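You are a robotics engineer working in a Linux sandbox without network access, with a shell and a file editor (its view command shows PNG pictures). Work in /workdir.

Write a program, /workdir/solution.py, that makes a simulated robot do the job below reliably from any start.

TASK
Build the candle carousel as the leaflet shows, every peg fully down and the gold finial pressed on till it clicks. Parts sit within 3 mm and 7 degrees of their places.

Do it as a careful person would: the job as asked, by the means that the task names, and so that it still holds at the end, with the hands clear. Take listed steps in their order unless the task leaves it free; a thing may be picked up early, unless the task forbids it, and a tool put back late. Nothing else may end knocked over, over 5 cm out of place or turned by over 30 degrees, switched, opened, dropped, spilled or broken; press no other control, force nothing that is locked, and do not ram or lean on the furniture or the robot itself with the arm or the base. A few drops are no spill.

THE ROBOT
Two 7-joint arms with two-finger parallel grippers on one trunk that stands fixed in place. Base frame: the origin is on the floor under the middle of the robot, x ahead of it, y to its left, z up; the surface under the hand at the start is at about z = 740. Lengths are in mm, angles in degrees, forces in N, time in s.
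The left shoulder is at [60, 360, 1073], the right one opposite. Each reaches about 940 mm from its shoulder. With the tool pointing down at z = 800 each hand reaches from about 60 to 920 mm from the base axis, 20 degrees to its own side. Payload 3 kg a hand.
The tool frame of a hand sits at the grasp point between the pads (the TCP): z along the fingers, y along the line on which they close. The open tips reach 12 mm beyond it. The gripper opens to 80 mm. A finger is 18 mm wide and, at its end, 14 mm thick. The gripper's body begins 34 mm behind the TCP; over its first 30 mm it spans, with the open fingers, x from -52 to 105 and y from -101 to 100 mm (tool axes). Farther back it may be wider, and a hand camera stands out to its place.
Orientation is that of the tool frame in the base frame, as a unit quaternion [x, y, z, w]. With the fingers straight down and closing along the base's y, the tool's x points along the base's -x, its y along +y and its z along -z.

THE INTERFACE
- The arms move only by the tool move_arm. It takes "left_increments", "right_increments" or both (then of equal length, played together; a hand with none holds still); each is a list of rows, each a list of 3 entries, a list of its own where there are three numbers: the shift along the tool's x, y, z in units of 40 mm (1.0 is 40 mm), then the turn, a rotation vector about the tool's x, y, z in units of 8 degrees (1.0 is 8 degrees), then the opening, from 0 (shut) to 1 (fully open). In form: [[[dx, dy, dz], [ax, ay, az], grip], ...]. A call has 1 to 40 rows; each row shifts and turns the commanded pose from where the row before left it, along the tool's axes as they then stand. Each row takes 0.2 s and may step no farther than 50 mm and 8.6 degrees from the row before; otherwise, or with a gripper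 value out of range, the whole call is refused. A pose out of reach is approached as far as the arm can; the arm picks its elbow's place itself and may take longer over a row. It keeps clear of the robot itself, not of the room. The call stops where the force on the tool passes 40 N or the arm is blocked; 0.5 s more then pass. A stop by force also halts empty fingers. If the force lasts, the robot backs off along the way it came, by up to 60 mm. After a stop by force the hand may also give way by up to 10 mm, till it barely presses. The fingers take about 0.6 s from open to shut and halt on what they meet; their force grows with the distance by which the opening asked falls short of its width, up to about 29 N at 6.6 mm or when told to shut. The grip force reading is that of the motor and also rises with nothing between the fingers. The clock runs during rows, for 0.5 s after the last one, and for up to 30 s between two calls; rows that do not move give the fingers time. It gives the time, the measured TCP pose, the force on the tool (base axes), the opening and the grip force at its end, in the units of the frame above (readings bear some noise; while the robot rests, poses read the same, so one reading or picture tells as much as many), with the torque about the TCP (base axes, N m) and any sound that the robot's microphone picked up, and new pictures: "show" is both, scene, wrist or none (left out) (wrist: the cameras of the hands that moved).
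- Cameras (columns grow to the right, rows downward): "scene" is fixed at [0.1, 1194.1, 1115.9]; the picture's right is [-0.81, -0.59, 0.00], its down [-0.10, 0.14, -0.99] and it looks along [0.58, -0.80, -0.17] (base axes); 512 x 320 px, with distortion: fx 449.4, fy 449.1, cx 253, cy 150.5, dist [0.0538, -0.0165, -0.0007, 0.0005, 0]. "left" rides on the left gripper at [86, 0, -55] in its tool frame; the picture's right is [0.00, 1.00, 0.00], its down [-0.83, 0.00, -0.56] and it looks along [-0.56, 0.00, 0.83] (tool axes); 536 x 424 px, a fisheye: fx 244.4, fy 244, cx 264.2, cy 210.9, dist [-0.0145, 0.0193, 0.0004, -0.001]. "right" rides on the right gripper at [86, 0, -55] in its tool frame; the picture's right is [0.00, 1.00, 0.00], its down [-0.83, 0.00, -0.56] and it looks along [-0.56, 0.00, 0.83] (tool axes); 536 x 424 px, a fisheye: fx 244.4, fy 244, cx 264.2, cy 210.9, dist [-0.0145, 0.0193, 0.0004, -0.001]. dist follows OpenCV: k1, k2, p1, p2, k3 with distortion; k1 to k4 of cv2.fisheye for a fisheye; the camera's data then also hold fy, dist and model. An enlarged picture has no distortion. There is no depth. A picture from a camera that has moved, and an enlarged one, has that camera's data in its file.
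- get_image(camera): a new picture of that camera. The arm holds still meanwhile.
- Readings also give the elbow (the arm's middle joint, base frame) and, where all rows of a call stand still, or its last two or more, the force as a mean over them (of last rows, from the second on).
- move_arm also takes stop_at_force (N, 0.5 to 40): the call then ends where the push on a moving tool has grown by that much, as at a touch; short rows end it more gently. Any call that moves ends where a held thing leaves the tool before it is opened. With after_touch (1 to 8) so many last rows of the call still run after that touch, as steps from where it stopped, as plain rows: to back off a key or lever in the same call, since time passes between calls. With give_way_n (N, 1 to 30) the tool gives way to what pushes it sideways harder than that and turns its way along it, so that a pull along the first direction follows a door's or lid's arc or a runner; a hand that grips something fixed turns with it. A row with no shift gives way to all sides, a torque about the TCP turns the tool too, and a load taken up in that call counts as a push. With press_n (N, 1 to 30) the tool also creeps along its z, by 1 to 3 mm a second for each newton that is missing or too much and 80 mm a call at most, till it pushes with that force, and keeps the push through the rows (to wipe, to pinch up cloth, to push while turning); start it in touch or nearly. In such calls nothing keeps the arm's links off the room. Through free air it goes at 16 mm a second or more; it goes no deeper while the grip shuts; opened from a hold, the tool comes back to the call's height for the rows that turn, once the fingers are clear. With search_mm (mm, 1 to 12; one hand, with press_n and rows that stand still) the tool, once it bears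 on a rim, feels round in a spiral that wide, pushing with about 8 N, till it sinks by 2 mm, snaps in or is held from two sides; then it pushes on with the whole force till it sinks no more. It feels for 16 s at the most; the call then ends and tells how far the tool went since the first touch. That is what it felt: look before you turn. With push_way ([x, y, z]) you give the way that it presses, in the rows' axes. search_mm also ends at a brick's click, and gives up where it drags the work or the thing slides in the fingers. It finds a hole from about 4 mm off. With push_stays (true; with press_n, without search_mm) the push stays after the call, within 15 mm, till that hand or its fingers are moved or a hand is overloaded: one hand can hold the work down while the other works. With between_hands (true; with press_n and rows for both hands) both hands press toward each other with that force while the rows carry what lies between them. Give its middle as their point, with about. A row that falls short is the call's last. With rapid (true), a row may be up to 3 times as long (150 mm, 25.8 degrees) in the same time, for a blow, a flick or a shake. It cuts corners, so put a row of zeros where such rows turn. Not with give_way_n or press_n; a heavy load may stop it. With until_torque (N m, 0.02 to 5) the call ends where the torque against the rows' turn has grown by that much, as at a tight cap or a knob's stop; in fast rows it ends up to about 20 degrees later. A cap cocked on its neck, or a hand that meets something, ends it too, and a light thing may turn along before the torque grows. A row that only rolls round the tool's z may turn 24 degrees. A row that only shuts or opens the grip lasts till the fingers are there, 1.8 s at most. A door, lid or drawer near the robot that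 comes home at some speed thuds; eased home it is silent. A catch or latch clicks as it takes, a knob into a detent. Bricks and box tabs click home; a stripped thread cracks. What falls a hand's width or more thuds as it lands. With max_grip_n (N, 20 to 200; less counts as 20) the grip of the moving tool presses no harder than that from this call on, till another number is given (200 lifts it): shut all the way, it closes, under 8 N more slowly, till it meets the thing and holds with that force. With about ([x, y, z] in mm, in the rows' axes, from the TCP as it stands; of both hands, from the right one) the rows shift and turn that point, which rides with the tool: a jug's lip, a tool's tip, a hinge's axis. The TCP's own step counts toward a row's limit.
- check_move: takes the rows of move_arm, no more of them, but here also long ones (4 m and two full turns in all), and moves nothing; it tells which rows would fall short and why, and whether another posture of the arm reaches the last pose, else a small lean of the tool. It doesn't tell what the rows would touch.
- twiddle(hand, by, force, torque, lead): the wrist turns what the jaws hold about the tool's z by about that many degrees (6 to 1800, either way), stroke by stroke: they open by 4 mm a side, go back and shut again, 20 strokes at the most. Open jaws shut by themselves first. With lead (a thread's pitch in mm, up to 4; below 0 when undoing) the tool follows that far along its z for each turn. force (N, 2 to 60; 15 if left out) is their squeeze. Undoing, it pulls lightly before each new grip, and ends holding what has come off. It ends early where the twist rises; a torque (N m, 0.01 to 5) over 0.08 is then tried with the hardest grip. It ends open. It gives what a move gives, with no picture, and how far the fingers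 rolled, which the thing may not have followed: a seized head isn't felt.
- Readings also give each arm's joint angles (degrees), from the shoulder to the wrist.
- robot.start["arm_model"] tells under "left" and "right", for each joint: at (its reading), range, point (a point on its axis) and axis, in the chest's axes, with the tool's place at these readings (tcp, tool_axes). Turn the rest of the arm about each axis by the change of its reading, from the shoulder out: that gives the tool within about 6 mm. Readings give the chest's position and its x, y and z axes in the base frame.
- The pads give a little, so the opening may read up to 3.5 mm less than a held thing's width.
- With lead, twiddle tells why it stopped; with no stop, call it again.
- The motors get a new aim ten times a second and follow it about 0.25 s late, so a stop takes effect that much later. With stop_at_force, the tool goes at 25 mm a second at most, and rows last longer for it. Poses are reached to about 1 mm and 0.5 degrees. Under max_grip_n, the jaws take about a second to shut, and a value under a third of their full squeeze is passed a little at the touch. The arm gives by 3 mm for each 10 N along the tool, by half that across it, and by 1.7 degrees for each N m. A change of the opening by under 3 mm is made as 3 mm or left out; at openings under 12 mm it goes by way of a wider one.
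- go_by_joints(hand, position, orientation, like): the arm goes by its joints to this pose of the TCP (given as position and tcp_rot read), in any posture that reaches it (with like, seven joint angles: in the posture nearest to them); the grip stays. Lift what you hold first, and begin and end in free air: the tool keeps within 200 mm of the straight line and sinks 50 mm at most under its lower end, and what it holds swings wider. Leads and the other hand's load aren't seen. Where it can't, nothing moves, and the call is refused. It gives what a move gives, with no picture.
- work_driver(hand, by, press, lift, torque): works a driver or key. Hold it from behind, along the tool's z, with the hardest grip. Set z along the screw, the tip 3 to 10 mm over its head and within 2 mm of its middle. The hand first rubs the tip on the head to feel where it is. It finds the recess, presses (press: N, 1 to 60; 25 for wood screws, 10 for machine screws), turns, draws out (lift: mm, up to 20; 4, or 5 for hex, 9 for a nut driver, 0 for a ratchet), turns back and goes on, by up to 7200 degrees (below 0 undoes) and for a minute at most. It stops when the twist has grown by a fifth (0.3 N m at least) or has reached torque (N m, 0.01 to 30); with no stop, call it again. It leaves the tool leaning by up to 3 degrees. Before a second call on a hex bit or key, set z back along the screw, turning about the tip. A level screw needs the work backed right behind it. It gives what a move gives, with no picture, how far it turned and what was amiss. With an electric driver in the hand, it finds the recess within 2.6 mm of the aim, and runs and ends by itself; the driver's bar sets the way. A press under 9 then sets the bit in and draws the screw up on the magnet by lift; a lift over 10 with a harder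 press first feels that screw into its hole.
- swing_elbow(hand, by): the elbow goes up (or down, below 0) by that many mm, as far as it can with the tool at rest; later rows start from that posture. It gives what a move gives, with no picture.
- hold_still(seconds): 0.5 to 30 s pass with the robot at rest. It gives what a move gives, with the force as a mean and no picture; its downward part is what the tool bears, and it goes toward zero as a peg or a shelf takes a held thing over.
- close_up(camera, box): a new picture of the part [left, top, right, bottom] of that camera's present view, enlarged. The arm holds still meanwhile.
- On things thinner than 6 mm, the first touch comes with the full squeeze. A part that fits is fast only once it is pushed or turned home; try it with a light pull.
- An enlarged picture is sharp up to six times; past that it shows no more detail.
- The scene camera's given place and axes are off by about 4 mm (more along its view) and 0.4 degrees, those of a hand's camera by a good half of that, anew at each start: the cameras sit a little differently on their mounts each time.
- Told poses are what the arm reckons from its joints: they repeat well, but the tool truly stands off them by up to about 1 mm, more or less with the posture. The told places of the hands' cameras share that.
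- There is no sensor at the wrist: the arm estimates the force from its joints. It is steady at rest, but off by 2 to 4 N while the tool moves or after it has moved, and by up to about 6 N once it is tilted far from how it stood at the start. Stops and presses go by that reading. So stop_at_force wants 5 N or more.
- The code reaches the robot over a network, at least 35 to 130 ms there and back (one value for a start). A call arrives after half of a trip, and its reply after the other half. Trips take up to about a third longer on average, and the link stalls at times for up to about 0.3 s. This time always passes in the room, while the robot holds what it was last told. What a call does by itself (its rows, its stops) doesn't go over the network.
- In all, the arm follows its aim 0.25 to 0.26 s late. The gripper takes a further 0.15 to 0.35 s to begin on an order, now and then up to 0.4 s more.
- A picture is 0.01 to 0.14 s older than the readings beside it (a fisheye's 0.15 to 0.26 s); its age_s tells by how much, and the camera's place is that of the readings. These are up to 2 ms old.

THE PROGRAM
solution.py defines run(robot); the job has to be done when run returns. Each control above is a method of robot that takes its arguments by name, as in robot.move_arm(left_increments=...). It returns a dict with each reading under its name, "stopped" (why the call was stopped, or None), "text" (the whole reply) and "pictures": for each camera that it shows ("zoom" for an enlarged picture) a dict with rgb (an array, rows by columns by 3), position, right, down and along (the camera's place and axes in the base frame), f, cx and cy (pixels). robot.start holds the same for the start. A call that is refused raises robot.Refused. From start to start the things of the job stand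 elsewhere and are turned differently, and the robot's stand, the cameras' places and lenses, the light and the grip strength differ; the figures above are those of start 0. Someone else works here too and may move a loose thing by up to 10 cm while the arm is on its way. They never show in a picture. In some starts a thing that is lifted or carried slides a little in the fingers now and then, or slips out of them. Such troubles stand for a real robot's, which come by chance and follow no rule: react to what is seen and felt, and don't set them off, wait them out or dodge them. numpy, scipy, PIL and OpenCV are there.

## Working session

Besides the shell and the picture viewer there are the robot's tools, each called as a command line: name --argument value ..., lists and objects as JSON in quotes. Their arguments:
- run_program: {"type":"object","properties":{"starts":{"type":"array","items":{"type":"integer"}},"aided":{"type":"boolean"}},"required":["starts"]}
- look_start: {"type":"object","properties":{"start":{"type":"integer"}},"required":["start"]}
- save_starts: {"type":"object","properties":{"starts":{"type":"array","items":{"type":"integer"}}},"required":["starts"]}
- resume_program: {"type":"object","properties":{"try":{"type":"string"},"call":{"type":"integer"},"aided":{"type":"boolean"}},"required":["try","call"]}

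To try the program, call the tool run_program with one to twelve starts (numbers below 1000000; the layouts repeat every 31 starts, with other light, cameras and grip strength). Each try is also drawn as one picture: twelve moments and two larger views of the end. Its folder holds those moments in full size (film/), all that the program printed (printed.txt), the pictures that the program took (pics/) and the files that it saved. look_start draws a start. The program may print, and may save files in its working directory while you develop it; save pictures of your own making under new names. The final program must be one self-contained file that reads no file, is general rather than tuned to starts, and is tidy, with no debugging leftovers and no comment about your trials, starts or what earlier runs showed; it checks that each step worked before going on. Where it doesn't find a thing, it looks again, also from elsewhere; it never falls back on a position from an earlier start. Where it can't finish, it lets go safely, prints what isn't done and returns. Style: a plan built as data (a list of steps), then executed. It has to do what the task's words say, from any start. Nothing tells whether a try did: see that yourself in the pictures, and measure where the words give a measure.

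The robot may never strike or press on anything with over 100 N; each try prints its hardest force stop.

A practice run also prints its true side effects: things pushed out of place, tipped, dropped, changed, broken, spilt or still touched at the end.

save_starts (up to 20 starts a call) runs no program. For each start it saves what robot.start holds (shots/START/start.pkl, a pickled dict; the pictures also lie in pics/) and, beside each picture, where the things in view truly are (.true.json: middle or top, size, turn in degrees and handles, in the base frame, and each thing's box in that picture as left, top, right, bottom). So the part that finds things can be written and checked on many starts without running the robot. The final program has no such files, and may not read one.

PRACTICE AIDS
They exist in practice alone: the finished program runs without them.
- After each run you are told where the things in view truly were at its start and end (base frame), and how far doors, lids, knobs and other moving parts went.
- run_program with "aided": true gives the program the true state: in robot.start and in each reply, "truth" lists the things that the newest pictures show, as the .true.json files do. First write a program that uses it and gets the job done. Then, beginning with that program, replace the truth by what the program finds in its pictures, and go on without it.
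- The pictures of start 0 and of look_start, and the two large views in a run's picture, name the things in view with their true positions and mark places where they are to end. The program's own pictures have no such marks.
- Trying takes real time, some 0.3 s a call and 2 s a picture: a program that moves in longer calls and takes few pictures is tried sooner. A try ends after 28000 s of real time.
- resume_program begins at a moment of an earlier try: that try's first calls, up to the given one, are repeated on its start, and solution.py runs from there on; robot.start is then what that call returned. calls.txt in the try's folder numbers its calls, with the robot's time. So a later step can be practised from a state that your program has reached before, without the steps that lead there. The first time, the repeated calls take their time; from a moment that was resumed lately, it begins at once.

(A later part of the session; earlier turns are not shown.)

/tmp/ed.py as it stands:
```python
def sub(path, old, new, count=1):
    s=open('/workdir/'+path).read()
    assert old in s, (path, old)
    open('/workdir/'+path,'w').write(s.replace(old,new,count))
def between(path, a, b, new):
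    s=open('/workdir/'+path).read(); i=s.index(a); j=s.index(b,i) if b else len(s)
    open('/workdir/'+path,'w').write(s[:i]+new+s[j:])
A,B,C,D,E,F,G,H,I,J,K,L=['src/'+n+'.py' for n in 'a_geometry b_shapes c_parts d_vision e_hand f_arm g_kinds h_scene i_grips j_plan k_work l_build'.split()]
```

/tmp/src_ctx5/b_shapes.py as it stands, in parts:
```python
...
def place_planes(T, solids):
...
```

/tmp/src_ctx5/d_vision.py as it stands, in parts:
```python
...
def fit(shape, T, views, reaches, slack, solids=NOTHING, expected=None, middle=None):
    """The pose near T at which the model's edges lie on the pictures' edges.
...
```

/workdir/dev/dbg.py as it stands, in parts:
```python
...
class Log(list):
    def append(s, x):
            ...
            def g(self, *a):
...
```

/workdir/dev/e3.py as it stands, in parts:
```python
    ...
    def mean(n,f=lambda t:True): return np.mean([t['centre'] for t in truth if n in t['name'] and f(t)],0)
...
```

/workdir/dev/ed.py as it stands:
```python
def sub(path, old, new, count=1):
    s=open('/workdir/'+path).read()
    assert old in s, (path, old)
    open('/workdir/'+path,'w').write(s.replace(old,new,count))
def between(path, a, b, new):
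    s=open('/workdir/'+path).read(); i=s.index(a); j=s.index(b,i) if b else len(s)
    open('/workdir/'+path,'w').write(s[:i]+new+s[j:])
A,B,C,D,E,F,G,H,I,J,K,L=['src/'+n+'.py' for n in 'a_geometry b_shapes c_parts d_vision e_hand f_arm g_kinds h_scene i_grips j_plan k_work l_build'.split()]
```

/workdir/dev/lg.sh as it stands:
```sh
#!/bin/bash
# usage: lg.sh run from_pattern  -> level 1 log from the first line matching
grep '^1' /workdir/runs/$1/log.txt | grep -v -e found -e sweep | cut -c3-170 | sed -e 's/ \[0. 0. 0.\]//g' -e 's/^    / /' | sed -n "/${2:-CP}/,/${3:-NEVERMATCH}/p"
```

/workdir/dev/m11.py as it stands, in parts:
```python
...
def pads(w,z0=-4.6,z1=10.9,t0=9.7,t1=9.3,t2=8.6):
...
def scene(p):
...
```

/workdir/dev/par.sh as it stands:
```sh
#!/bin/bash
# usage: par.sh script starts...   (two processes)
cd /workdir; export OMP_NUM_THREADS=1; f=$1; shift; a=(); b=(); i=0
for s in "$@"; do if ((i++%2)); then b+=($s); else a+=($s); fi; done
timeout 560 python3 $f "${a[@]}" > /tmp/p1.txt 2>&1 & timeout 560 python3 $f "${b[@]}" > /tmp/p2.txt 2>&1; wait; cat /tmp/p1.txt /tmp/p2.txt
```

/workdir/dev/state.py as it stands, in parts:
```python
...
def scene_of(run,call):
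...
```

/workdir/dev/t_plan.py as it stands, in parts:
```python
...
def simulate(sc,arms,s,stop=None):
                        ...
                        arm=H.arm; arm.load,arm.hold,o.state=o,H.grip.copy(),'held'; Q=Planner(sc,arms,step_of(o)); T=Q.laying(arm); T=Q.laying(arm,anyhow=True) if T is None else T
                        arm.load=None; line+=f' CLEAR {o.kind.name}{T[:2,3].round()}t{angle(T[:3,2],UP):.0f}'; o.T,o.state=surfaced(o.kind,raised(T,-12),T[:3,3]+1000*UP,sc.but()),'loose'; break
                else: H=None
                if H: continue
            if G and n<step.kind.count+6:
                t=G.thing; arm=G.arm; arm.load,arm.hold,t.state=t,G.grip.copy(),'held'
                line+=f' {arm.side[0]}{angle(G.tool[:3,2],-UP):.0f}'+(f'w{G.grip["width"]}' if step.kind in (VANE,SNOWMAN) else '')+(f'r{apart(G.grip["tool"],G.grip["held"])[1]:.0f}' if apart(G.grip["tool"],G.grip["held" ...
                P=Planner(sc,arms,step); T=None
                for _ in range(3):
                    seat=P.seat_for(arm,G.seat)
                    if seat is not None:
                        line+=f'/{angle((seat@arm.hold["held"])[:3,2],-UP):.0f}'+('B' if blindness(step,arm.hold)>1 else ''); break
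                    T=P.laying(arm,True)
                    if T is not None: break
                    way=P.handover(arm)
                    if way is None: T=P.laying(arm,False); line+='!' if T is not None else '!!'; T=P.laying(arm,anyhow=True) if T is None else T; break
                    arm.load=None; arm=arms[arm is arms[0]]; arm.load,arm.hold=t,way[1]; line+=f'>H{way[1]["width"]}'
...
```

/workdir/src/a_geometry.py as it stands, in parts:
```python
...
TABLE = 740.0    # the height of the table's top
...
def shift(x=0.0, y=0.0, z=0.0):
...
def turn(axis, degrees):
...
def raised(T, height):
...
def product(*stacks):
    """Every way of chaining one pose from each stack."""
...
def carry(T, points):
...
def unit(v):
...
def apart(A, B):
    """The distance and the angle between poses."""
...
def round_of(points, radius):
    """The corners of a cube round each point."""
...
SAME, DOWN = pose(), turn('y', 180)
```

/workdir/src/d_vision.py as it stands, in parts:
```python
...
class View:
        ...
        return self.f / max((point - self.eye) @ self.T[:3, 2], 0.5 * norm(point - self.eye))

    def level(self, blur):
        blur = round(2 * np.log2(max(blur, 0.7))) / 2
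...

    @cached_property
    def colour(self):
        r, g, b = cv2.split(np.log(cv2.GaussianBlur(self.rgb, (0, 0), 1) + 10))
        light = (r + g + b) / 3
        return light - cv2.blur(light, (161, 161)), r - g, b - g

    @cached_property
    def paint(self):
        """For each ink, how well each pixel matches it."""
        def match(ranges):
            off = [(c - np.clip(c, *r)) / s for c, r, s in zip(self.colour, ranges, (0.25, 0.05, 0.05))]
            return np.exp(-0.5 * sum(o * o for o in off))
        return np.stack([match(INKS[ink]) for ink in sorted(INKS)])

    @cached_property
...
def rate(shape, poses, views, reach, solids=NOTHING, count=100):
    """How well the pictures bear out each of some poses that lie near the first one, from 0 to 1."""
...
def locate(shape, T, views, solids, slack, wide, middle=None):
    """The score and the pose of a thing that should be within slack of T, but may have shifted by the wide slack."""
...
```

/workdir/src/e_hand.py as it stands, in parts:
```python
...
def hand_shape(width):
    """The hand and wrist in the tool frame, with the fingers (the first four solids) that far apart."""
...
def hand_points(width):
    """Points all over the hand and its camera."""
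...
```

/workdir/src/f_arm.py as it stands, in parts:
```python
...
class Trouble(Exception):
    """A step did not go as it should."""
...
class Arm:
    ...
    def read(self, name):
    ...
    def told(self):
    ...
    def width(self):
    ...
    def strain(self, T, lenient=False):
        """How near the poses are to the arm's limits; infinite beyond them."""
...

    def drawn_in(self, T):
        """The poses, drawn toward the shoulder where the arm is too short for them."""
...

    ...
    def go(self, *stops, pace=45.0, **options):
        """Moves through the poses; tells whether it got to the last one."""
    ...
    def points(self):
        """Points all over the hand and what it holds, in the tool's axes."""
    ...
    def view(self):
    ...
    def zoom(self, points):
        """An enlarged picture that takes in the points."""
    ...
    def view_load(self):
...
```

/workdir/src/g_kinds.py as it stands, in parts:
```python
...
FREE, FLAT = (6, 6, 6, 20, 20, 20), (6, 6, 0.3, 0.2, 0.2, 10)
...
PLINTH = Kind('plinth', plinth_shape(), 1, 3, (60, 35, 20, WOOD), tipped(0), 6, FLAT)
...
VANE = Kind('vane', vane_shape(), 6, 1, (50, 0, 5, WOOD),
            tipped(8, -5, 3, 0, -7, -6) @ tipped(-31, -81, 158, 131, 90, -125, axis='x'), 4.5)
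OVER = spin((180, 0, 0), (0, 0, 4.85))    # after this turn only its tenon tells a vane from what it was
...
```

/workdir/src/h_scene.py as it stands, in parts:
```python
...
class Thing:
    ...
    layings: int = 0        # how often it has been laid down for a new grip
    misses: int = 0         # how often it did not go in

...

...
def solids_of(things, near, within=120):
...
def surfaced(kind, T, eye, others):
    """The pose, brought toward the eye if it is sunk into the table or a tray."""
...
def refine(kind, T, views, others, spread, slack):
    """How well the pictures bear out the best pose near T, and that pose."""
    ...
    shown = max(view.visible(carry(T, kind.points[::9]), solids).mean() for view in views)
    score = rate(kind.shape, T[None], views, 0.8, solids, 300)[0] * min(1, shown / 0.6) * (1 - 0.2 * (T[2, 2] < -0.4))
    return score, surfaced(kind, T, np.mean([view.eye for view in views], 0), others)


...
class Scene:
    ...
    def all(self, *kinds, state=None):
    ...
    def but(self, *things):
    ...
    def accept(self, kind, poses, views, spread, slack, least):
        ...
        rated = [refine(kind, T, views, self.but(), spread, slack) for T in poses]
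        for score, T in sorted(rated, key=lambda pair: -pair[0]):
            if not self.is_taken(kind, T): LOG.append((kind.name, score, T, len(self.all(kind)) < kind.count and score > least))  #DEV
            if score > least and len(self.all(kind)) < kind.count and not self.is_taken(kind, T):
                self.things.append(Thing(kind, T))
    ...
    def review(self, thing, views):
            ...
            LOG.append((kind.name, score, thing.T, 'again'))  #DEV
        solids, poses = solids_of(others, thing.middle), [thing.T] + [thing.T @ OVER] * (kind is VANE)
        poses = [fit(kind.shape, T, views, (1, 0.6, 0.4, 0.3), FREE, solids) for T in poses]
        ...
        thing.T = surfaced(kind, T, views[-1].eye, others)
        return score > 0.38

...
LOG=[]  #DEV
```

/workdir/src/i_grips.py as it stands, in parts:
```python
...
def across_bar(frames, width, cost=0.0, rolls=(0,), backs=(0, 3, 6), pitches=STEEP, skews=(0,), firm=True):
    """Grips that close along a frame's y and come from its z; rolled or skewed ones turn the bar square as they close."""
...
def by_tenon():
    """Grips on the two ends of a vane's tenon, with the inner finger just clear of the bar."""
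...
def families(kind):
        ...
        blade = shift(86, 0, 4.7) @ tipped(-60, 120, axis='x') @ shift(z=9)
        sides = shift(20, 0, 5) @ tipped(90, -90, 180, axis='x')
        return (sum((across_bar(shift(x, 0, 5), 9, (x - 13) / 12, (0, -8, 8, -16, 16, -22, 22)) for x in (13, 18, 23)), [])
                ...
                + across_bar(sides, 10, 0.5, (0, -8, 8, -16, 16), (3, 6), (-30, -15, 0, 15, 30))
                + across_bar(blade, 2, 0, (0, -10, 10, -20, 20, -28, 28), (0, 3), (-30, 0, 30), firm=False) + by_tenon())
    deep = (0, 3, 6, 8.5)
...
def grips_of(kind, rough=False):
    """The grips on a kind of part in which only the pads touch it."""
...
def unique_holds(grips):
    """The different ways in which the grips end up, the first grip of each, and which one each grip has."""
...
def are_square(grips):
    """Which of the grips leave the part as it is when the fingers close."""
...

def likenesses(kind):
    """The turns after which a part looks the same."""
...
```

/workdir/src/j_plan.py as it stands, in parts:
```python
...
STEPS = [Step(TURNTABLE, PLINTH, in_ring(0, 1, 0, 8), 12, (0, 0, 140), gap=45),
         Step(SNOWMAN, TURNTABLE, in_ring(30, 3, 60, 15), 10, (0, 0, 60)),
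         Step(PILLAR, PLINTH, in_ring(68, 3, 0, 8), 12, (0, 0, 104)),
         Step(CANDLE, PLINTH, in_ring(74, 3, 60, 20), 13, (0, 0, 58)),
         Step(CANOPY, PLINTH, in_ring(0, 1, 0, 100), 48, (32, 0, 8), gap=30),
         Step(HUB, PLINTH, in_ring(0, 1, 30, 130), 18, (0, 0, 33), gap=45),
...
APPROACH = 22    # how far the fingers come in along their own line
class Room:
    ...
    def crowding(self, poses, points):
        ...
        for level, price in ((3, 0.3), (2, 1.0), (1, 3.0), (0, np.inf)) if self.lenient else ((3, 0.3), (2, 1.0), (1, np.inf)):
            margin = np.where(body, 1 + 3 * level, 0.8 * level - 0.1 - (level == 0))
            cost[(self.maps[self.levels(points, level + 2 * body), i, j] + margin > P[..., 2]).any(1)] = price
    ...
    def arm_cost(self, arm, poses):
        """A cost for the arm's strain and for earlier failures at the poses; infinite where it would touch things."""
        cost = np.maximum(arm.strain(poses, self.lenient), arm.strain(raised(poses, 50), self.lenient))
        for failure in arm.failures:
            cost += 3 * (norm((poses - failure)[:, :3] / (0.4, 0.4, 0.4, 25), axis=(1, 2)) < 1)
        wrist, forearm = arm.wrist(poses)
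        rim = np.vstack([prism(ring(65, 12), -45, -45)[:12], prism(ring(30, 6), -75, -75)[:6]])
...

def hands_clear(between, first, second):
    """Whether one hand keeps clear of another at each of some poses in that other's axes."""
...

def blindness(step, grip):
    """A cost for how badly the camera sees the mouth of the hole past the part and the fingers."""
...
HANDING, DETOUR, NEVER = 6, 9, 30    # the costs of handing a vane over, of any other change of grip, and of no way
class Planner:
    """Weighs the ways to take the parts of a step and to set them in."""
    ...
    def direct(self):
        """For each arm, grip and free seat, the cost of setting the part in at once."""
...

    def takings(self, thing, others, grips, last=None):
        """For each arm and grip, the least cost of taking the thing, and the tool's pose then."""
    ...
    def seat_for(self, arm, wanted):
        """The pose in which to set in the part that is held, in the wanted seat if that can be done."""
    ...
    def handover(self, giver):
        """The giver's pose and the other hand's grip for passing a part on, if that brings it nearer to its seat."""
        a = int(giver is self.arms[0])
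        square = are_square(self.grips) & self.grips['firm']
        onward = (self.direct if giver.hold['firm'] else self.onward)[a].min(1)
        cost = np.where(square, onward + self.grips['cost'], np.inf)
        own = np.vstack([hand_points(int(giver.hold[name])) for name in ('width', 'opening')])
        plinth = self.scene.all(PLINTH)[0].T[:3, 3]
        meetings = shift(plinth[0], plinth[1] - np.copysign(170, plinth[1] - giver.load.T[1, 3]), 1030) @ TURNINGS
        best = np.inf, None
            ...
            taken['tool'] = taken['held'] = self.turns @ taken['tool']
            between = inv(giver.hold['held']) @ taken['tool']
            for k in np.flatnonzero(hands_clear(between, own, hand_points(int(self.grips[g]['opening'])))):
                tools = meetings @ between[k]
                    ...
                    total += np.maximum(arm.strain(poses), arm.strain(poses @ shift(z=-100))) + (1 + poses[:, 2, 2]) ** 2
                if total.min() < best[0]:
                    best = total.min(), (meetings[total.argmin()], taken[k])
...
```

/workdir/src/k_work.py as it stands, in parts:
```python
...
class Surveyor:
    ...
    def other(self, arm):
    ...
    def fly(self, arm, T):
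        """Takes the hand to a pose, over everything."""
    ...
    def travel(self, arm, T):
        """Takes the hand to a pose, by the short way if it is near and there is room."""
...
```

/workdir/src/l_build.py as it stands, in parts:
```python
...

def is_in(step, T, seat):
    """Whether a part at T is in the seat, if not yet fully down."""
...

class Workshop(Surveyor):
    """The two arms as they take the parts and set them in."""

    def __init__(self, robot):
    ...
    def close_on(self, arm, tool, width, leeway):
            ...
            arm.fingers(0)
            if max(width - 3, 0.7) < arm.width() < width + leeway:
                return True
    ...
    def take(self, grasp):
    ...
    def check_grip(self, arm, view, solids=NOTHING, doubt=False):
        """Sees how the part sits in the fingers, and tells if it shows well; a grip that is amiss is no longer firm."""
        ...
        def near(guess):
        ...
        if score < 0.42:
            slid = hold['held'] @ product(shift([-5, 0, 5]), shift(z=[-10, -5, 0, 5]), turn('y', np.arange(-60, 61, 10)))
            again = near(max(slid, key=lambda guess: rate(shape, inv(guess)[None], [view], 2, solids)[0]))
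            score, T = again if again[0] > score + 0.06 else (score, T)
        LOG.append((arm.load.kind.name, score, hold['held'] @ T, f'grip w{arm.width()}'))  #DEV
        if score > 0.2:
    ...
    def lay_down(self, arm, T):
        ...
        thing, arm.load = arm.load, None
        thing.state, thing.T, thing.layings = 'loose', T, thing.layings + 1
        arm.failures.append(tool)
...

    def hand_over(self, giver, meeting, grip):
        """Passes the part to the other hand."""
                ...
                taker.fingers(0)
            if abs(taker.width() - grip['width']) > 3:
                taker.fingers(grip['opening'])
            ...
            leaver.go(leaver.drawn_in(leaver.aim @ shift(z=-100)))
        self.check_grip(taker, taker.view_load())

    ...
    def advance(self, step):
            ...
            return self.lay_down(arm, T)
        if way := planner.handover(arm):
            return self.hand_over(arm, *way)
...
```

```bash
cd /workdir; cat > /tmp/e.py <<'EOF'
exec(open('/workdir/dev/ed.py').read())
# grips
sub(I,"""        sides = shift(20, 0, 5)""","""        end = shift(93, 0, 4.7) @ turn('x', -60) @ turn('y', 90)
        sides = shift(20, 0, 5)""")
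sub(I,"""(0, 3), (-30, 0, 30), firm=False) + by_tenon())""","""(0, 3), (-30, 0, 30, 45), firm=False)
                + across_bar(end, 2, backs=(0,), pitches=(-30, 0, 30), firm=False) + by_tenon())""")
sub(I,"""def likenesses(kind):""","""def elbow_room(hold, tools, opening):
    \"\"\"How far a second hand at some poses on a part keeps from the one that holds it: 1 is ample, under 0.7 too little.\"\"\"
    first, second = np.vstack([hand_points(int(hold[name])) for name in ('width', 'opening')]), hand_points(int(opening))
    between, room = inv(hold['held']) @ tools, np.ones(len(tools))
    for fingers, gap in ((True, 6), (False, 18)):
        tree = cKDTree(first[(first[:, 2] > -33) == fingers])
        for back in (0, 20, 45):
            todo = room > 0.7
            distance = tree.query(carry(between[todo] @ shift(z=-back), second), distance_upper_bound=gap + 12)[0]
            room[todo] = np.minimum(room[todo], (distance / (gap + 12 * (second[:, 2] < -33))).min(1))
    return room


@cache
def passes(kind):
    \"\"\"Pairs of grips that are too loose for setting a part in, and grips from above that the other hand can then take.\"\"\"
    grips = grips_of(kind)
    _, first, index = unique_holds(grips)
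    takers = np.flatnonzero(are_square(grips) & grips['firm'] & (grips['held'][:, 2, 2] < -0.75))
    return [(index == k, takers[elbow_room(hold, grips['held'][takers], grips['opening'][takers].max()) == 1])
            for k, hold in enumerate(grips[first]) if not hold['firm']]


def likenesses(kind):""")
between(J,"def hands_clear(","def blindness(","")
between(J,"""    @cached_property
    def onward""","    def takings(",'''    @cached_property
    def handed(self):
        """The same, if a part that is held loosely may be passed to the other hand first."""
        cost = self.direct.copy()
        for givers, takers in passes(self.step.kind):
            cost[:, givers] = HANDING + self.direct[::-1, takers].min(1, keepdims=True, initial=np.inf)
        return cost

    @cached_property
    def onward(self):
        """The same, if the grip may be changed in any way."""
        return np.minimum(self.handed, DETOUR + np.minimum(self.direct.min((0, 1)), 10))

''')
between(J,"        square = are_square(self.grips) & self.grips['firm']\n","        plinth = self.scene.all(PLINTH)[0].T[:3, 3]\n","""        onward = (self.handed if giver.hold['firm'] or self.step.kind is VANE else self.onward)[a].min(1)
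        cost = np.where(are_square(self.grips), onward + self.grips['cost'], np.inf)
""")
between(J,"            between = inv(giver.hold['held']) @ taken['tool']\n","                if total.min() < best[0]:","""            room = elbow_room(giver.hold, taken['held'], self.grips[g]['opening'])
            for k in np.flatnonzero(room > 0.7):
                tools = meetings @ inv(giver.hold['held']) @ taken['held'][k]
                facing = unit(tools[:, :3, 2] - meetings[:, :3, 2])[:, 1] * giver.sign
                total = np.where((facing > 0.6) & (tools[:, 2, 2] < 0.1), cost[g] + 4 * (1 - facing) + 6 * (1 - room[k]), np.inf)
                for arm, poses in ((giver, meetings), (self.arms[a], tools)):
                    total += np.maximum(arm.strain(poses), arm.strain(poses @ shift(z=-100)))
                    total += (1 + poses[:, 2, 2]) ** 2 + arm.misgivings(poses)
""")
sub(J,"""        cost = np.maximum(arm.strain(poses, self.lenient), arm.strain(raised(poses, 50), self.lenient))
        for failure in arm.failures:
            cost += 3 * (norm((poses - failure)[:, :3] / (0.4, 0.4, 0.4, 25), axis=(1, 2)) < 1)
""","""        cost = np.maximum(arm.strain(poses, self.lenient), arm.strain(raised(poses, 50), self.lenient)) + arm.misgivings(poses)
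""")
sub(F,"""    def drawn_in(self, T):""","""    def misgivings(self, poses):
        \"\"\"A cost for each earlier failure near the poses.\"\"\"
        return sum(3 * (norm((poses - T)[:, :3] / (0.4, 0.4, 0.4, 25), axis=(1, 2)) < 1) for T in self.failures)

    def drawn_in(self, T):""")
sub(J,"0.8 * level - 0.1 - (level == 0))","0.8 * level - 0.1 - 3 * (level == 0))")
# flips and depth
sub(H,"""    score = rate(kind.shape, T[None], views, 0.8, solids, 300)[0] * min(1, shown / 0.6) * (1 - 0.2 * (T[2, 2] < -0.4))
    return score, surfaced(kind, T, np.mean([view.eye for view in views], 0), others)
""","""    return rate(kind.shape, T[None], views, 0.8, solids, 300)[0] * min(1, shown / 0.6) * (1 - 0.2 * (T[2, 2] < -0.4)), T
""")
sub(H,"""        for score, T in sorted(rated, key=lambda pair: -pair[0]):
""","""        for score, T in sorted(rated, key=lambda pair: -pair[0]):
            T = surfaced(kind, T, np.mean([view.eye for view in views], 0), self.but())
""")
between(H,"        solids, poses = solids_of(others, thing.middle), [thing.T]","        return score > 0.38","""        solids, poses, rated = solids_of(others, thing.middle), [thing.T], []
        if kind is VANE:
            poses.append(refine(kind, thing.T @ OVER, views, others, 1.5, FREE)[1])
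        for T in [fit(kind.shape, T, views, (1, 0.6, 0.4, 0.3), FREE, solids) for T in poses]:
            lifted = surfaced(kind, T, views[-1].eye, others)
            rated.append((rate(kind.shape, T[None], views, 0.5, solids, 600)[0] - 0.01 * apart(T, lifted)[0], lifted))
        thing.T = max(rated, key=lambda pair: pair[0])[1]
        if len(rated) > 1 and not thing.racked: LOG.append((kind.name, rated[1][0] - rated[0][0], thing.T, 'over?'))  #DEV
""")
sub(H,"""    misses: int = 0 ""","""    offers: int = 0         # how often it has been held out to the other hand since then
    misses: int = 0 """)
sub(H,"floor = TABLE + 3","floor = TABLE + 3") if 0 else None
# check_grip
sub(L,"""            slid = hold['held'] @ product(shift([-5, 0, 5]), shift(z=[-10, -5, 0, 5]), turn('y', np.arange(-60, 61, 10)))
            again = near(max(slid, key=lambda guess: rate(shape, inv(guess)[None], [view], 2, solids)[0]))
            score, T = again if again[0] > score + 0.06 else (score, T)
""","""            again = near(max(hold['held'] @ SLIPS, key=lambda guess: rate(shape, inv(guess)[None], [view], 2, solids)[0]))
            score, T = again if again[0] > score + 0.06 + apart(again[1], T)[1] / 700 else (score, T)
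""")
sub(L,"""

class Workshop(Surveyor):""","""# The ways in which a part may slide and pivot between the pads.
SLIPS = product(shift([-5, 0, 5]), shift(z=[-10, -5, 0, 5]), turn('y', np.arange(-70, 71, 10)))


class Workshop(Surveyor):""")
sub(L,"thing.state, thing.T, thing.layings = 'loose', T, thing.layings + 1","thing.state, thing.T, thing.layings, thing.offers = 'loose', T, thing.layings + 1, 0")
between(L,"    def hand_over(self","            if abs(taker.width() - grip['width']) > 3:",'''    def see_offer(self, giver, grip, slips):
        """Sees with the other hand's camera how the part is held out; gives that hand's pose for a grip on it."""
        thing, tool, held, taker = giver.load, giver.told(), giver.hold['held'].copy(), self.other(giver)
        guesses, shape = tool @ inv(held @ slips), thing.kind.shape
        views = [taker.zoom(round_of(carry(guesses, thing.kind.points[::40]), 5))]
        fingers = place_planes(tool, hand_shape(round(giver.width())).solids)
        best = max(guesses, key=lambda T: rate(shape, T[None], views, 2, fingers)[0])
        rated = [locate(shape, T, views, fingers, (1, 1, 1, 1.5, 1.5, 1.5), (2, 2, 2, 3, 3, 3))
                 for T in [tool @ inv(held), best] + [best @ OVER] * (thing.kind is VANE)]
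        score, T = rated[np.argmax([score - 0.02 * k for k, (score, _) in enumerate(rated)])]
        LOG.append((thing.kind.name, score, inv(held) @ inv(T) @ tool, f'meeting {np.array([r[0] for r in rated])}'))  #DEV
        if score > 0.25:
            giver.hold['tool'] = giver.hold['held'] = inv(T) @ tool
        taking = tool @ inv(giver.hold['held']) @ grip['held']
        if np.greater(apart(taking, taker.trying), (15, 15)).any() or elbow_room(giver.hold, grip['held'][None], grip['opening']) < 0.55:
            raise Trouble(f'the {thing.kind.name} has shifted in the fingers')
        return taking

    def hand_over(self, giver, meeting, grip):
        """Passes the part to the other hand."""
        taker, thing = self.other(giver), giver.load
        giver.trying, taker.trying = meeting, meeting @ inv(giver.hold['held']) @ grip['held']
        thing.offers, taker.opening = thing.offers + 1, grip['opening']
        self.travel(giver, meeting)
        self.fly(taker, taker.drawn_in(taker.trying @ shift(z=-130)))
        tool = self.see_offer(giver, grip, SLIPS)
        try:
            taker.go(*[tool @ shift(z=-35)] * 3, pace=24)
            tool = self.see_offer(giver, grip, SAME[None])
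            taker.go(*[tool @ shift(z=-APPROACH)] * 2)
            any(taker.go(tool, tool, pace=3, stop_at_force=8) for _ in range(2))
            if apart(taker.told(), tool)[0] < 2.5:
                taker.fingers(0)
''')
sub(L,"""            if abs(taker.width() - grip['width']) > 3:""","""            if not is_about(taker.width(), grip['width'], 3):""")
sub(L,"""            if max(width - 3, 0.7) < arm.width() < width + leeway:""","""            if is_about(arm.width(), width, leeway):""")
sub(L,"""def is_in(step, T, seat):""","""def is_about(reading, width, leeway):
    \"\"\"Whether the fingers' reading tells of a thing of that width between them.\"\"\"
    return max(width - 3, 0.7) < reading < width + leeway


def is_in(step, T, seat):""")
sub(L,"        self.check_grip(taker, taker.view_load())","        self.check_grip(taker, taker.view_load(), doubt=thing.kind is VANE and grip['firm'])")
sub(L,"        if way := planner.handover(arm):","        if arm.load.offers < 4 and (way := planner.handover(arm)):")
EOF
python3 /tmp/e.py; cat > /tmp/t.py <<'EOF'
exec(open('/workdir/dev/state.py').read())
t0=time.time(); g=grips_of(VANE); print(len(g),time.time()-t0); t0=time.time(); ps=passes(VANE); print(time.time()-t0)
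for m,t in ps:
    h=g[m][0]['held']
    if g[m][0]['width']==2: print(h[:3,3],h[:3,2],h[:3,0],len(t))
for cp in (521,535,559,573,617,635,670):
    sc,arms=scene_of('025_start37',cp)
    giver=[a for a in arms if a.load][0]; P=Planner(sc,arms,STEPS[-1]); a=int(giver is arms[0])
    print(cp,giver.side,giver.hold['held'][:3,3],giver.hold['held'][:3,2],'seat',P.seat_for(giver,SAME) is not None)
    t0=time.time(); w=P.handover(giver)
    if w: print('  ',round(time.time()-t0,1), w[1]['held'][:3,3],w[1]['held'][:3,2],w[1]['held'][:3,0],w[1]['width'],elbow_room(giver.hold,w[1]['held'][None],w[1]['opening']))
EOF
timeout 500 python3 /tmp/t.py
```

```text
1306 0.15036344528198242
11.285726308822632
[ 86.   -12.12  -2.3 ] [0.   0.87 0.5 ] [-1.  0.  0.] 68
[86.   -9.53 -0.8 ] [0.   0.87 0.5 ] [-1.  0.  0.] 68
[86.    9.53 10.2 ] [ 0.   -0.87 -0.5 ] [-1. -0. -0.] 0
[86.   12.12 11.7 ] [ 0.   -0.87 -0.5 ] [-1. -0. -0.] 0
[ 87.   -11.89  -2.17] [-0.5   0.75  0.43] [-0.87 -0.43 -0.25] 110
[87.   -9.29 -0.67] [-0.5   0.75  0.43] [-0.87 -0.43 -0.25] 108
[87.    9.29 10.07] [-0.5  -0.75 -0.43] [-0.87  0.43  0.25] 0
[87.   11.89 11.57] [-0.5  -0.75 -0.43] [-0.87  0.43  0.25] 0
[85.    9.29 10.07] [ 0.5  -0.75 -0.43] [-0.87 -0.43 -0.25] 0
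[85.   11.89 11.57] [ 0.5  -0.75 -0.43] [-0.87 -0.43 -0.25] 0
[ 87.41 -11.62  -2.01] [-0.71  0.61  0.35] [-0.71 -0.61 -0.35] 105
[87.41 -9.02 -0.51] [-0.71  0.61  0.35] [-0.71 -0.61 -0.35] 102
[87.41  9.02  9.91] [-0.71 -0.61 -0.35] [-0.71  0.61  0.35] 6
[87.41 11.62 11.41] [-0.71 -0.61 -0.35] [-0.71  0.61  0.35] 8
[94.73 -0.87  4.2 ] [-0.87  0.43  0.25] [-0.5  -0.75 -0.43] 82
[94.73  0.87  5.2 ] [-0.87 -0.43 -0.25] [-0.5   0.75  0.43] 58
[95.   0.   4.7] [-1. -0. -0.] [ 0.   -0.87 -0.5 ] 68
[95.   0.   4.7] [-1. -0. -0.] [-0.    0.87  0.5 ] 68
[94.73  0.87  5.2 ] [-0.87 -0.43 -0.25] [ 0.5  -0.75 -0.43] 58
[94.73 -0.87  4.2 ] [-0.87  0.43  0.25] [0.5  0.75 0.43] 82
[87.41  9.02  9.91] [-0.71 -0.61 -0.35] [ 0.71 -0.61 -0.35] 35
[87.41 11.62 11.41] [-0.71 -0.61 -0.35] [ 0.71 -0.61 -0.35] 37
[ 87.41 -11.62  -2.01] [-0.71  0.61  0.35] [0.71 0.61 0.35] 105
[87.41 -9.02 -0.51] [-0.71  0.61  0.35] [0.71 0.61 0.35] 102
[87.    9.29 10.07] [-0.5  -0.75 -0.43] [ 0.87 -0.43 -0.25] 27
[87.   11.89 11.57] [-0.5  -0.75 -0.43] [ 0.87 -0.43 -0.25] 28
[ 87.   -11.89  -2.17] [-0.5   0.75  0.43] [0.87 0.43 0.25] 110
[87.   -9.29 -0.67] [-0.5   0.75  0.43] [0.87 0.43 0.25] 108
[ 85.   -11.89  -2.17] [0.5  0.75 0.43] [ 0.87 -0.43 -0.25] 0
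[85.   -9.29 -0.67] [0.5  0.75 0.43] [ 0.87 -0.43 -0.25] 0
[85.    9.29 10.07] [ 0.5  -0.75 -0.43] [0.87 0.43 0.25] 0
[85.   11.89 11.57] [ 0.5  -0.75 -0.43] [0.87 0.43 0.25] 0
[86.    9.53 10.2 ] [ 0.   -0.87 -0.5 ] [ 1.  0. -0.] 0
[86.   12.12 11.7 ] [ 0.   -0.87 -0.5 ] [ 1.  0. -0.] 0
[ 86.   -12.12  -2.3 ] [0.   0.87 0.5 ] [ 1. -0.  0.] 68
[86.   -9.53 -0.8 ] [0.   0.87 0.5 ] [ 1. -0.  0.] 68
521 right [ 86.58 -15.07  -3.53] [0.07 0.88 0.47] seat False
   0.2 [22.72  0.   11.98] [ 0.14  0.   -0.99] [-0.99  0.   -0.14] 9 [0.8]
535 left [10.45  0.09  3.92] [ 0.32  0.01 -0.95] seat False
   0.2 [87.41 -9.02 -0.51] [-0.71  0.61  0.35] [-0.71 -0.61 -0.35] 2 [1.]
559 left [84.    7.78  9.16] [-0.08 -0.88 -0.47] seat False
   0.3 [  0.    -0.   -16.39] [-0.    0.5   0.87] [ 0.   -0.87  0.5 ] 10 [1.]
573 right [15.03 -0.18  8.36] [ 0.75  0.02 -0.67] seat False
   0.2 [94.73  0.87  5.2 ] [-0.87 -0.43 -0.25] [ 0.5  -0.75 -0.43] 2 [1.]
617 right [ 20.     0.04 -12.16] [-0.36  0.01  0.93] seat False
   0.3 [87.41 11.62 11.41] [-0.71 -0.61 -0.35] [ 0.71 -0.61 -0.35] 2 [0.9]
635 right [  0.63  -3.04 -14.08] [ 0.03 -0.22  0.97] seat False
   0.2 [23.  0. 13.] [ 0.  0. -1.] [-1.  0. -0.] 9 [0.8]
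670 right [ -0.3    3.29 -18.45] [-0.    0.21  0.98] seat False
   0.2 [26.28  0.   11.98] [-0.14  0.   -0.99] [-0.99  0.    0.14] 9 [1.]
```

```bash
cd /workdir; sed -i 's/for _ in range(3):/for _ in range(4):/' dev/t_plan.py; dev/par.sh dev/t_plan.py 0 1 2 4 6 10 11 13 21 23 27 29 18 19 | sed -e 's/| pill.*| vane/.. vane/'
```

```text
0 [654.  48.] h117: | turn l31/30B | snow l31w19/30 r29w19/30 l45w19/45 .. vane r18w9/15 l5w9/8 l3w9/0 r18w9/15 r17w9r8^/0 SLIDE[-30.   0.] r25w9/22 31s
2 [641. 124.] h31: | turn l29/45B | snow l30w19/30 l29w19/30 l3w23>L[717. 227.] l19w19/75B .. vane l18w9/15 l5w9/8 l9w9r16^/0 r18w9/15 r36w2r10^~>H9/8 SLIDE[-60.   0.] r5w9/8B 20s
6 [616.  95.] h7: | turn l15/15B | snow l45w19/45 l30w19/30 r30w19/30 .. vane l4w9/8 r18w9/15 r18w9/15 r16w9r16^/0 r19w2r28^~>H9/8 l18w9r22^/0 19s
11 [682.  -1.] h11: | turn l15/15B | snow l30w19/30 l30w19/30 l18w12r15~>L[683. 243.] r19w19/75B .. vane r19w9/15 r26w9/22 r19w9/15 r7w9r8^/0 r12w9/8 r5w10r8^>H2>H9/8 13s
21 [689.  -0.] h39: | turn l30/30B | snow l30w19/30 l1w19!!>L[790. 470.] l30w19/30 CLEAR pillar[827. 433.]t90 l13w23r15~>H19/45 .. vane r18w9/15 r20w9r16^/0 r29w9r22^/15 r46w2r28^~>H9/8 SLIDE[-90.   0.] r18w9/15 r5w9/8 18s
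27 [625.  85.] h21: | turn l15/15B | snow l30w19/30 r30w19/30 l29w12r15~>H23>L[ 577. -427.] r49w19/45 .. vane l15w9r16^/0 r19w9/15 r19w9/15 r12w9/8 r27w2r28^~>H9/8 r17w10r45^~>L[ 514. -289.] l12w9r22^/0 16s
18 [689.  -1.] h97: | turn l34/30B | snow r28w19/30 l30w19/30 l48w19/45 .. vane r12w9/8 r19w9/15 r4w9/8 r19w9/15 NONE[ 587. -230.  760.]t38 l15w9r22^/0 12s
1 [683.  -0.] h11: | turn l15/15B | snow l48w19/45 l31w19/30 r24w19/75B .. vane r12w9/8 r19w9/15 r12w9/8 r26w9/22 l17w10r49^~>L[638. 513.] l17w9r16^/0 SLIDE[-30.   0.] r11w9/8 31s
4 [634.  75.] h8: | turn l30/30B | snow r30w19/30 l0w23>L[597. 507.] l49w19/45 l30w60~>H19/45 .. vane l4w9/8 r18w9/15 r12w9/8 r12w9/8 l36w10r45^~>L[ 604. -239.] r12w9r22^/0 SLIDE[-30.   0.] r26w9/22 21s
10 [631.  19.] h108: | turn l5/15B | snow r31w19/30 l30w19/30 l44w19/45 .. vane r18w9/15 r18w9/15 l5w9/8 l5w9/8 r13w2r28^~>H9/8 r17w10r45^~>L[ 708. -247.] r12w9r22^/0 18s
13 [661. -36.] h2: | turn l15/15B | snow l30w19/30 r30w19/30 l45w19/45B .. vane r10w9/8 r12w9/8 r14w9^/8 r32w9r8^/15 r24w9/22B r18w9r8^/15 13s
23 [675. -12.] h110: | turn l15/15B | snow l45w19/45 r43w19/45 r29w19/30 .. vane r25w9/22 r18w9/15 r18w9/15 r10w9r16^/15 r19w10r15^~>H2>H9/8 SLIDE[-30.   0.] r25w9/22 13s
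29 [635.  99.] h13: | turn l15/15B | snow l29w19/30 l47w19/45 l48w19/45 .. vane l25w9/22 l3w9/0 r25w9/22 r11w9/8 r25w9/22 SLIDE[-60.   0.] r11w9/8 15s
19 [641.  65.] h69: | turn l15/15B | snow l30w19/30 r30w19/30 CLEAR pillar[806. 176.]t45 l6w23r15~>L[710. 497.] l49w19/45 .. vane l11w9/8 l2w9/0 r10w9/8 r12w9/8 r25w9r8^/15 r24w9/22 17s
```

```bash
cd /workdir; dev/lg.sh 025_start35 | grep -B14 -A14 TROUBLE | cut -c1-150; echo ======; dev/lg.sh 025_start41 | grep -B45 -A14 TROUBLE | grep -v -e ' base ' | cut -c1-150
```

```text
 grip w22.0 snowman 0.66 [ 0.2 -0.2 -0. ] [-0.7 -0.4  0.7]
CP 125 lay_down  [597. 517. 754.] z [ 0.71  0.71 -0.07] real 457
CP 130 fetch ['snowman']  real 470
 review snowman 0.74 [598.1 516.9 752.6] [-31.7  90.2  39.6]
CP 135 take  left snowman at [621. 540. 751.] tilt 48 twist 0 w19 firm True [-7.41  0.   43.41] real 479
 grip w18.5 snowman 0.56 [ 0.4  0.1 -0.2] [-0.  -0.4  0.5]
CP 142 set_in ['snowman'] [649. 100. 763.] tilt 45 blind 0.0 real 491
 grip w18.5 snowman 0.36 [0.3 0.  0. ] [-0.1 -0.4  0.7]
 base turntable 0.48 [-0.5 -2.  -0.6] [ 0.   0.1 -0.8]
 down 0.0 0.0  snowman -0.56 [ 0.9  0.6 -0. ]
 seated snowman 0.65 [0.6 0.1 0.4] [-0.1  0.3 -0. ]
CP 153 fetch ['snowman']  real 526
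 review snowman 0.74 [884.2 182.9 751.4] [ 62.8  82.3 -79.8]
 review snowman 0.72 [883.9 183.2 752.3] [ 60.4  86.9 -80.4]
 TROUBLE there is no way to take a snowman 0.00
CP 163 fetch ['snowman']  real 553
 review snowman 0.74 [883.9 182.9 751.7] [ 58.4  88.2 -84. ]
 review snowman 0.73 [884.1 182.9 751.4] [ 59.   87.  -84.1]
CP 172 take  left snowman at [884. 150. 750.] tilt 30 twist 0 w60 firm False [ 0.52 -7.93 30.  ] real 573
 grip w59.1 snowman 0.64 [ 0.2 -0.7 -0.2] [-1.1 -1.1  1.7]
CP 180 lay_down  [733. 517. 754.] z [-0.71  0.71 -0.07] real 589
CP 185 fetch ['snowman']  real 606
 review snowman 0.72 [732.8 516.3 752.6] [-81.9 -46.   22. ]
CP 190 take  left snowman at [710. 540. 751.] tilt 49 twist 0 w19 firm True [-7.41  0.   43.41] real 617
 grip w18.5 snowman 0.58 [ 0.2  0.1 -0.4] [0.1 0.1 0.3]
CP 197 set_in ['snowman'] [608.  66. 762.] tilt 45 blind 0.0 real 626
 grip w18.5 snowman 0.21 [ 0.9 -0.1  0.2] [-0.1 -1.2 -0. ]
 base turntable 0.59 [ 1.3 -0.1 -0.2] [ 0.2  0.2 -0.1]
 down 0.0 0.0  snowman 0.27 [ 0.2  0.1 -0. ]
======
 seated vane 0.58 [ 0.5  0.3 -0.1] [1.5 3.9 0.7]
CP 557 fetch ['vane']  real 1542
 review vane 0.76 [ 708.1 -246.8  759.3] [-20.6  32.1 -85.1]
 again vane 0.76 [ 708.2 -246.9  759.3] [-20.4  32.  -85.2]
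CP 564 take  right vane at [ 710. -300.  756.] tilt 19 twist 16 w9 firm True [13.  0. 13.] real 1561
 grip w8.1 vane 0.58 [ 1.4 -0.2  0.7] [-1.  -0.3 -0.2]
CP 572 set_in ['vane'] [618.  32. 892.] tilt 1 blind 0.0 real 1575
 grip w8.1 vane 0.64 [-0.   0.  -0.1] [ 0.1 -0.1  0. ]
 down 0.0 0.0  vane 11.58 [ 0.6  0.7 -0. ]
 grip w8.1 vane 0.44 [ 0.  -0.1 -0. ] [-0.3  0.1  0.1]
 touch ray [-0.49  0.46 -0.74] vane 0.45 [-0.8 -0.2 -0.1]
 down 0.0 0.0  vane 12.05 [-0.2 -0.1 -0. ]
 grip w8.1 vane 0.44 [ 0.  0. -0.] [ 0.  0. -0.]
 touch ray [-0.5   0.46 -0.73] vane 0.32 [ 0.1  0.3 -0. ]
 down -1.3 -0.0  vane 12.29 [ 0.2 -0.2 -0. ]
 grip w8.1 vane 0.44 [ 0. -0.  0.] [ 0.  0. -0.]
 touch ray [-0.5   0.47 -0.73] vane 0.56 [-0.   0.7 -0.1]
 down -1.3 0.0  vane 12.21 [-0.7  0.2 -0. ]
 grip w8.1 vane 0.45 [ 0.  0. -0.] [ 0.1 -0.   0. ]
 touch ray [-0.49  0.47 -0.73] vane 0.58 [ 0.2  0.7 -0.1]
 down 0.0 0.0  vane 12.07 [ 0.2 -0.2 -0. ]
 grip w8.1 vane 0.45 [ 0.  0. -0.] [ 0. -0. -0.]
 touch ray [-0.49  0.48 -0.73] vane 0.63 [ 0.3  0.5 -0.1]
 down 0.0 0.0  vane 12.07 [-0.2 -0.6 -0. ]
 grip w8.1 vane 0.45 [ 0. -0. -0.] [ 0. -0.  0.]
 touch ray [-0.49  0.48 -0.73] vane 0.36 [-0.6  0.2 -0.1]
 down -1.3 0.0  vane 12.08 [ 0.4  0.6 -0. ]
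 grip w8.1 vane 0.45 [ 0.  0. -0.] [ 0. -0. -0.]
 touch ray [-0.48  0.49 -0.73] vane 0.36 [-0.3  0.6 -0.1]
 down 0.0 0.0  vane 12.28 [-0.2 -0.5 -0. ]
 grip w8.1 vane 0.46 [ 0.   0.  -0.1] [ 0.1 -0.  -0. ]
 touch ray [-0.47  0.49 -0.73] vane 0.67 [-0.   0.2 -0.1]
 down -1.3 -0.0  vane 11.76 [ 0.4  0.2 -0. ]
 grip w8.1 vane 0.48 [ 0.   0.  -0.1] [ 0. -0.  0.]
 touch ray [-0.46  0.5  -0.73] vane 0.25 [ 0.2  1.3 -0. ]
 TROUBLE the vane did not go in 0.00
CP 614 set_in ['vane'] [621.  32. 892.] tilt 1 blind 0.0 real 1728
 grip w8.1 vane 0.67 [-3.1  0.2  2.7] [0.7 0.7 0.1]
 down 0.0 0.0  vane 0.71 [-0.2  0.4 -0. ]
 grip w8.1 vane 0.47 [-0.  -0.2 -0. ] [-0.8  0.1  0.2]
 seated vane 0.66 [ 0.1  0.5 -0.3] [-2.7 -3.1  0.5]
CP 625 fetch ['vane']  real 1762
 review vane 0.76 [ 568.9 -464.7  744.1] [  -7.2 -107.8  125.7]
 again vane 0.77 [ 569.4 -464.6  744. ] [  -7.1 -107.   126.7]
CP 630 take  right vane at [ 518. -456.  750.] tilt 21 twist 20 w2 firm False [ 86.   -12.12  -2.3 ] real 1774
 grip w2.2 vane 0.70 [-0.4 -2.7 -1.7] [-0.4 -1.   1.7]
CP 637 hand_over   real 1789
 grip w2.2 vane 0.63 [ 0.  -0.1 -0.1] [ 0. -0.  0.]
 meeting vane 0.68 [-2.  -0.7  0.8] [ 2.9 -3.1 -3.9]
```

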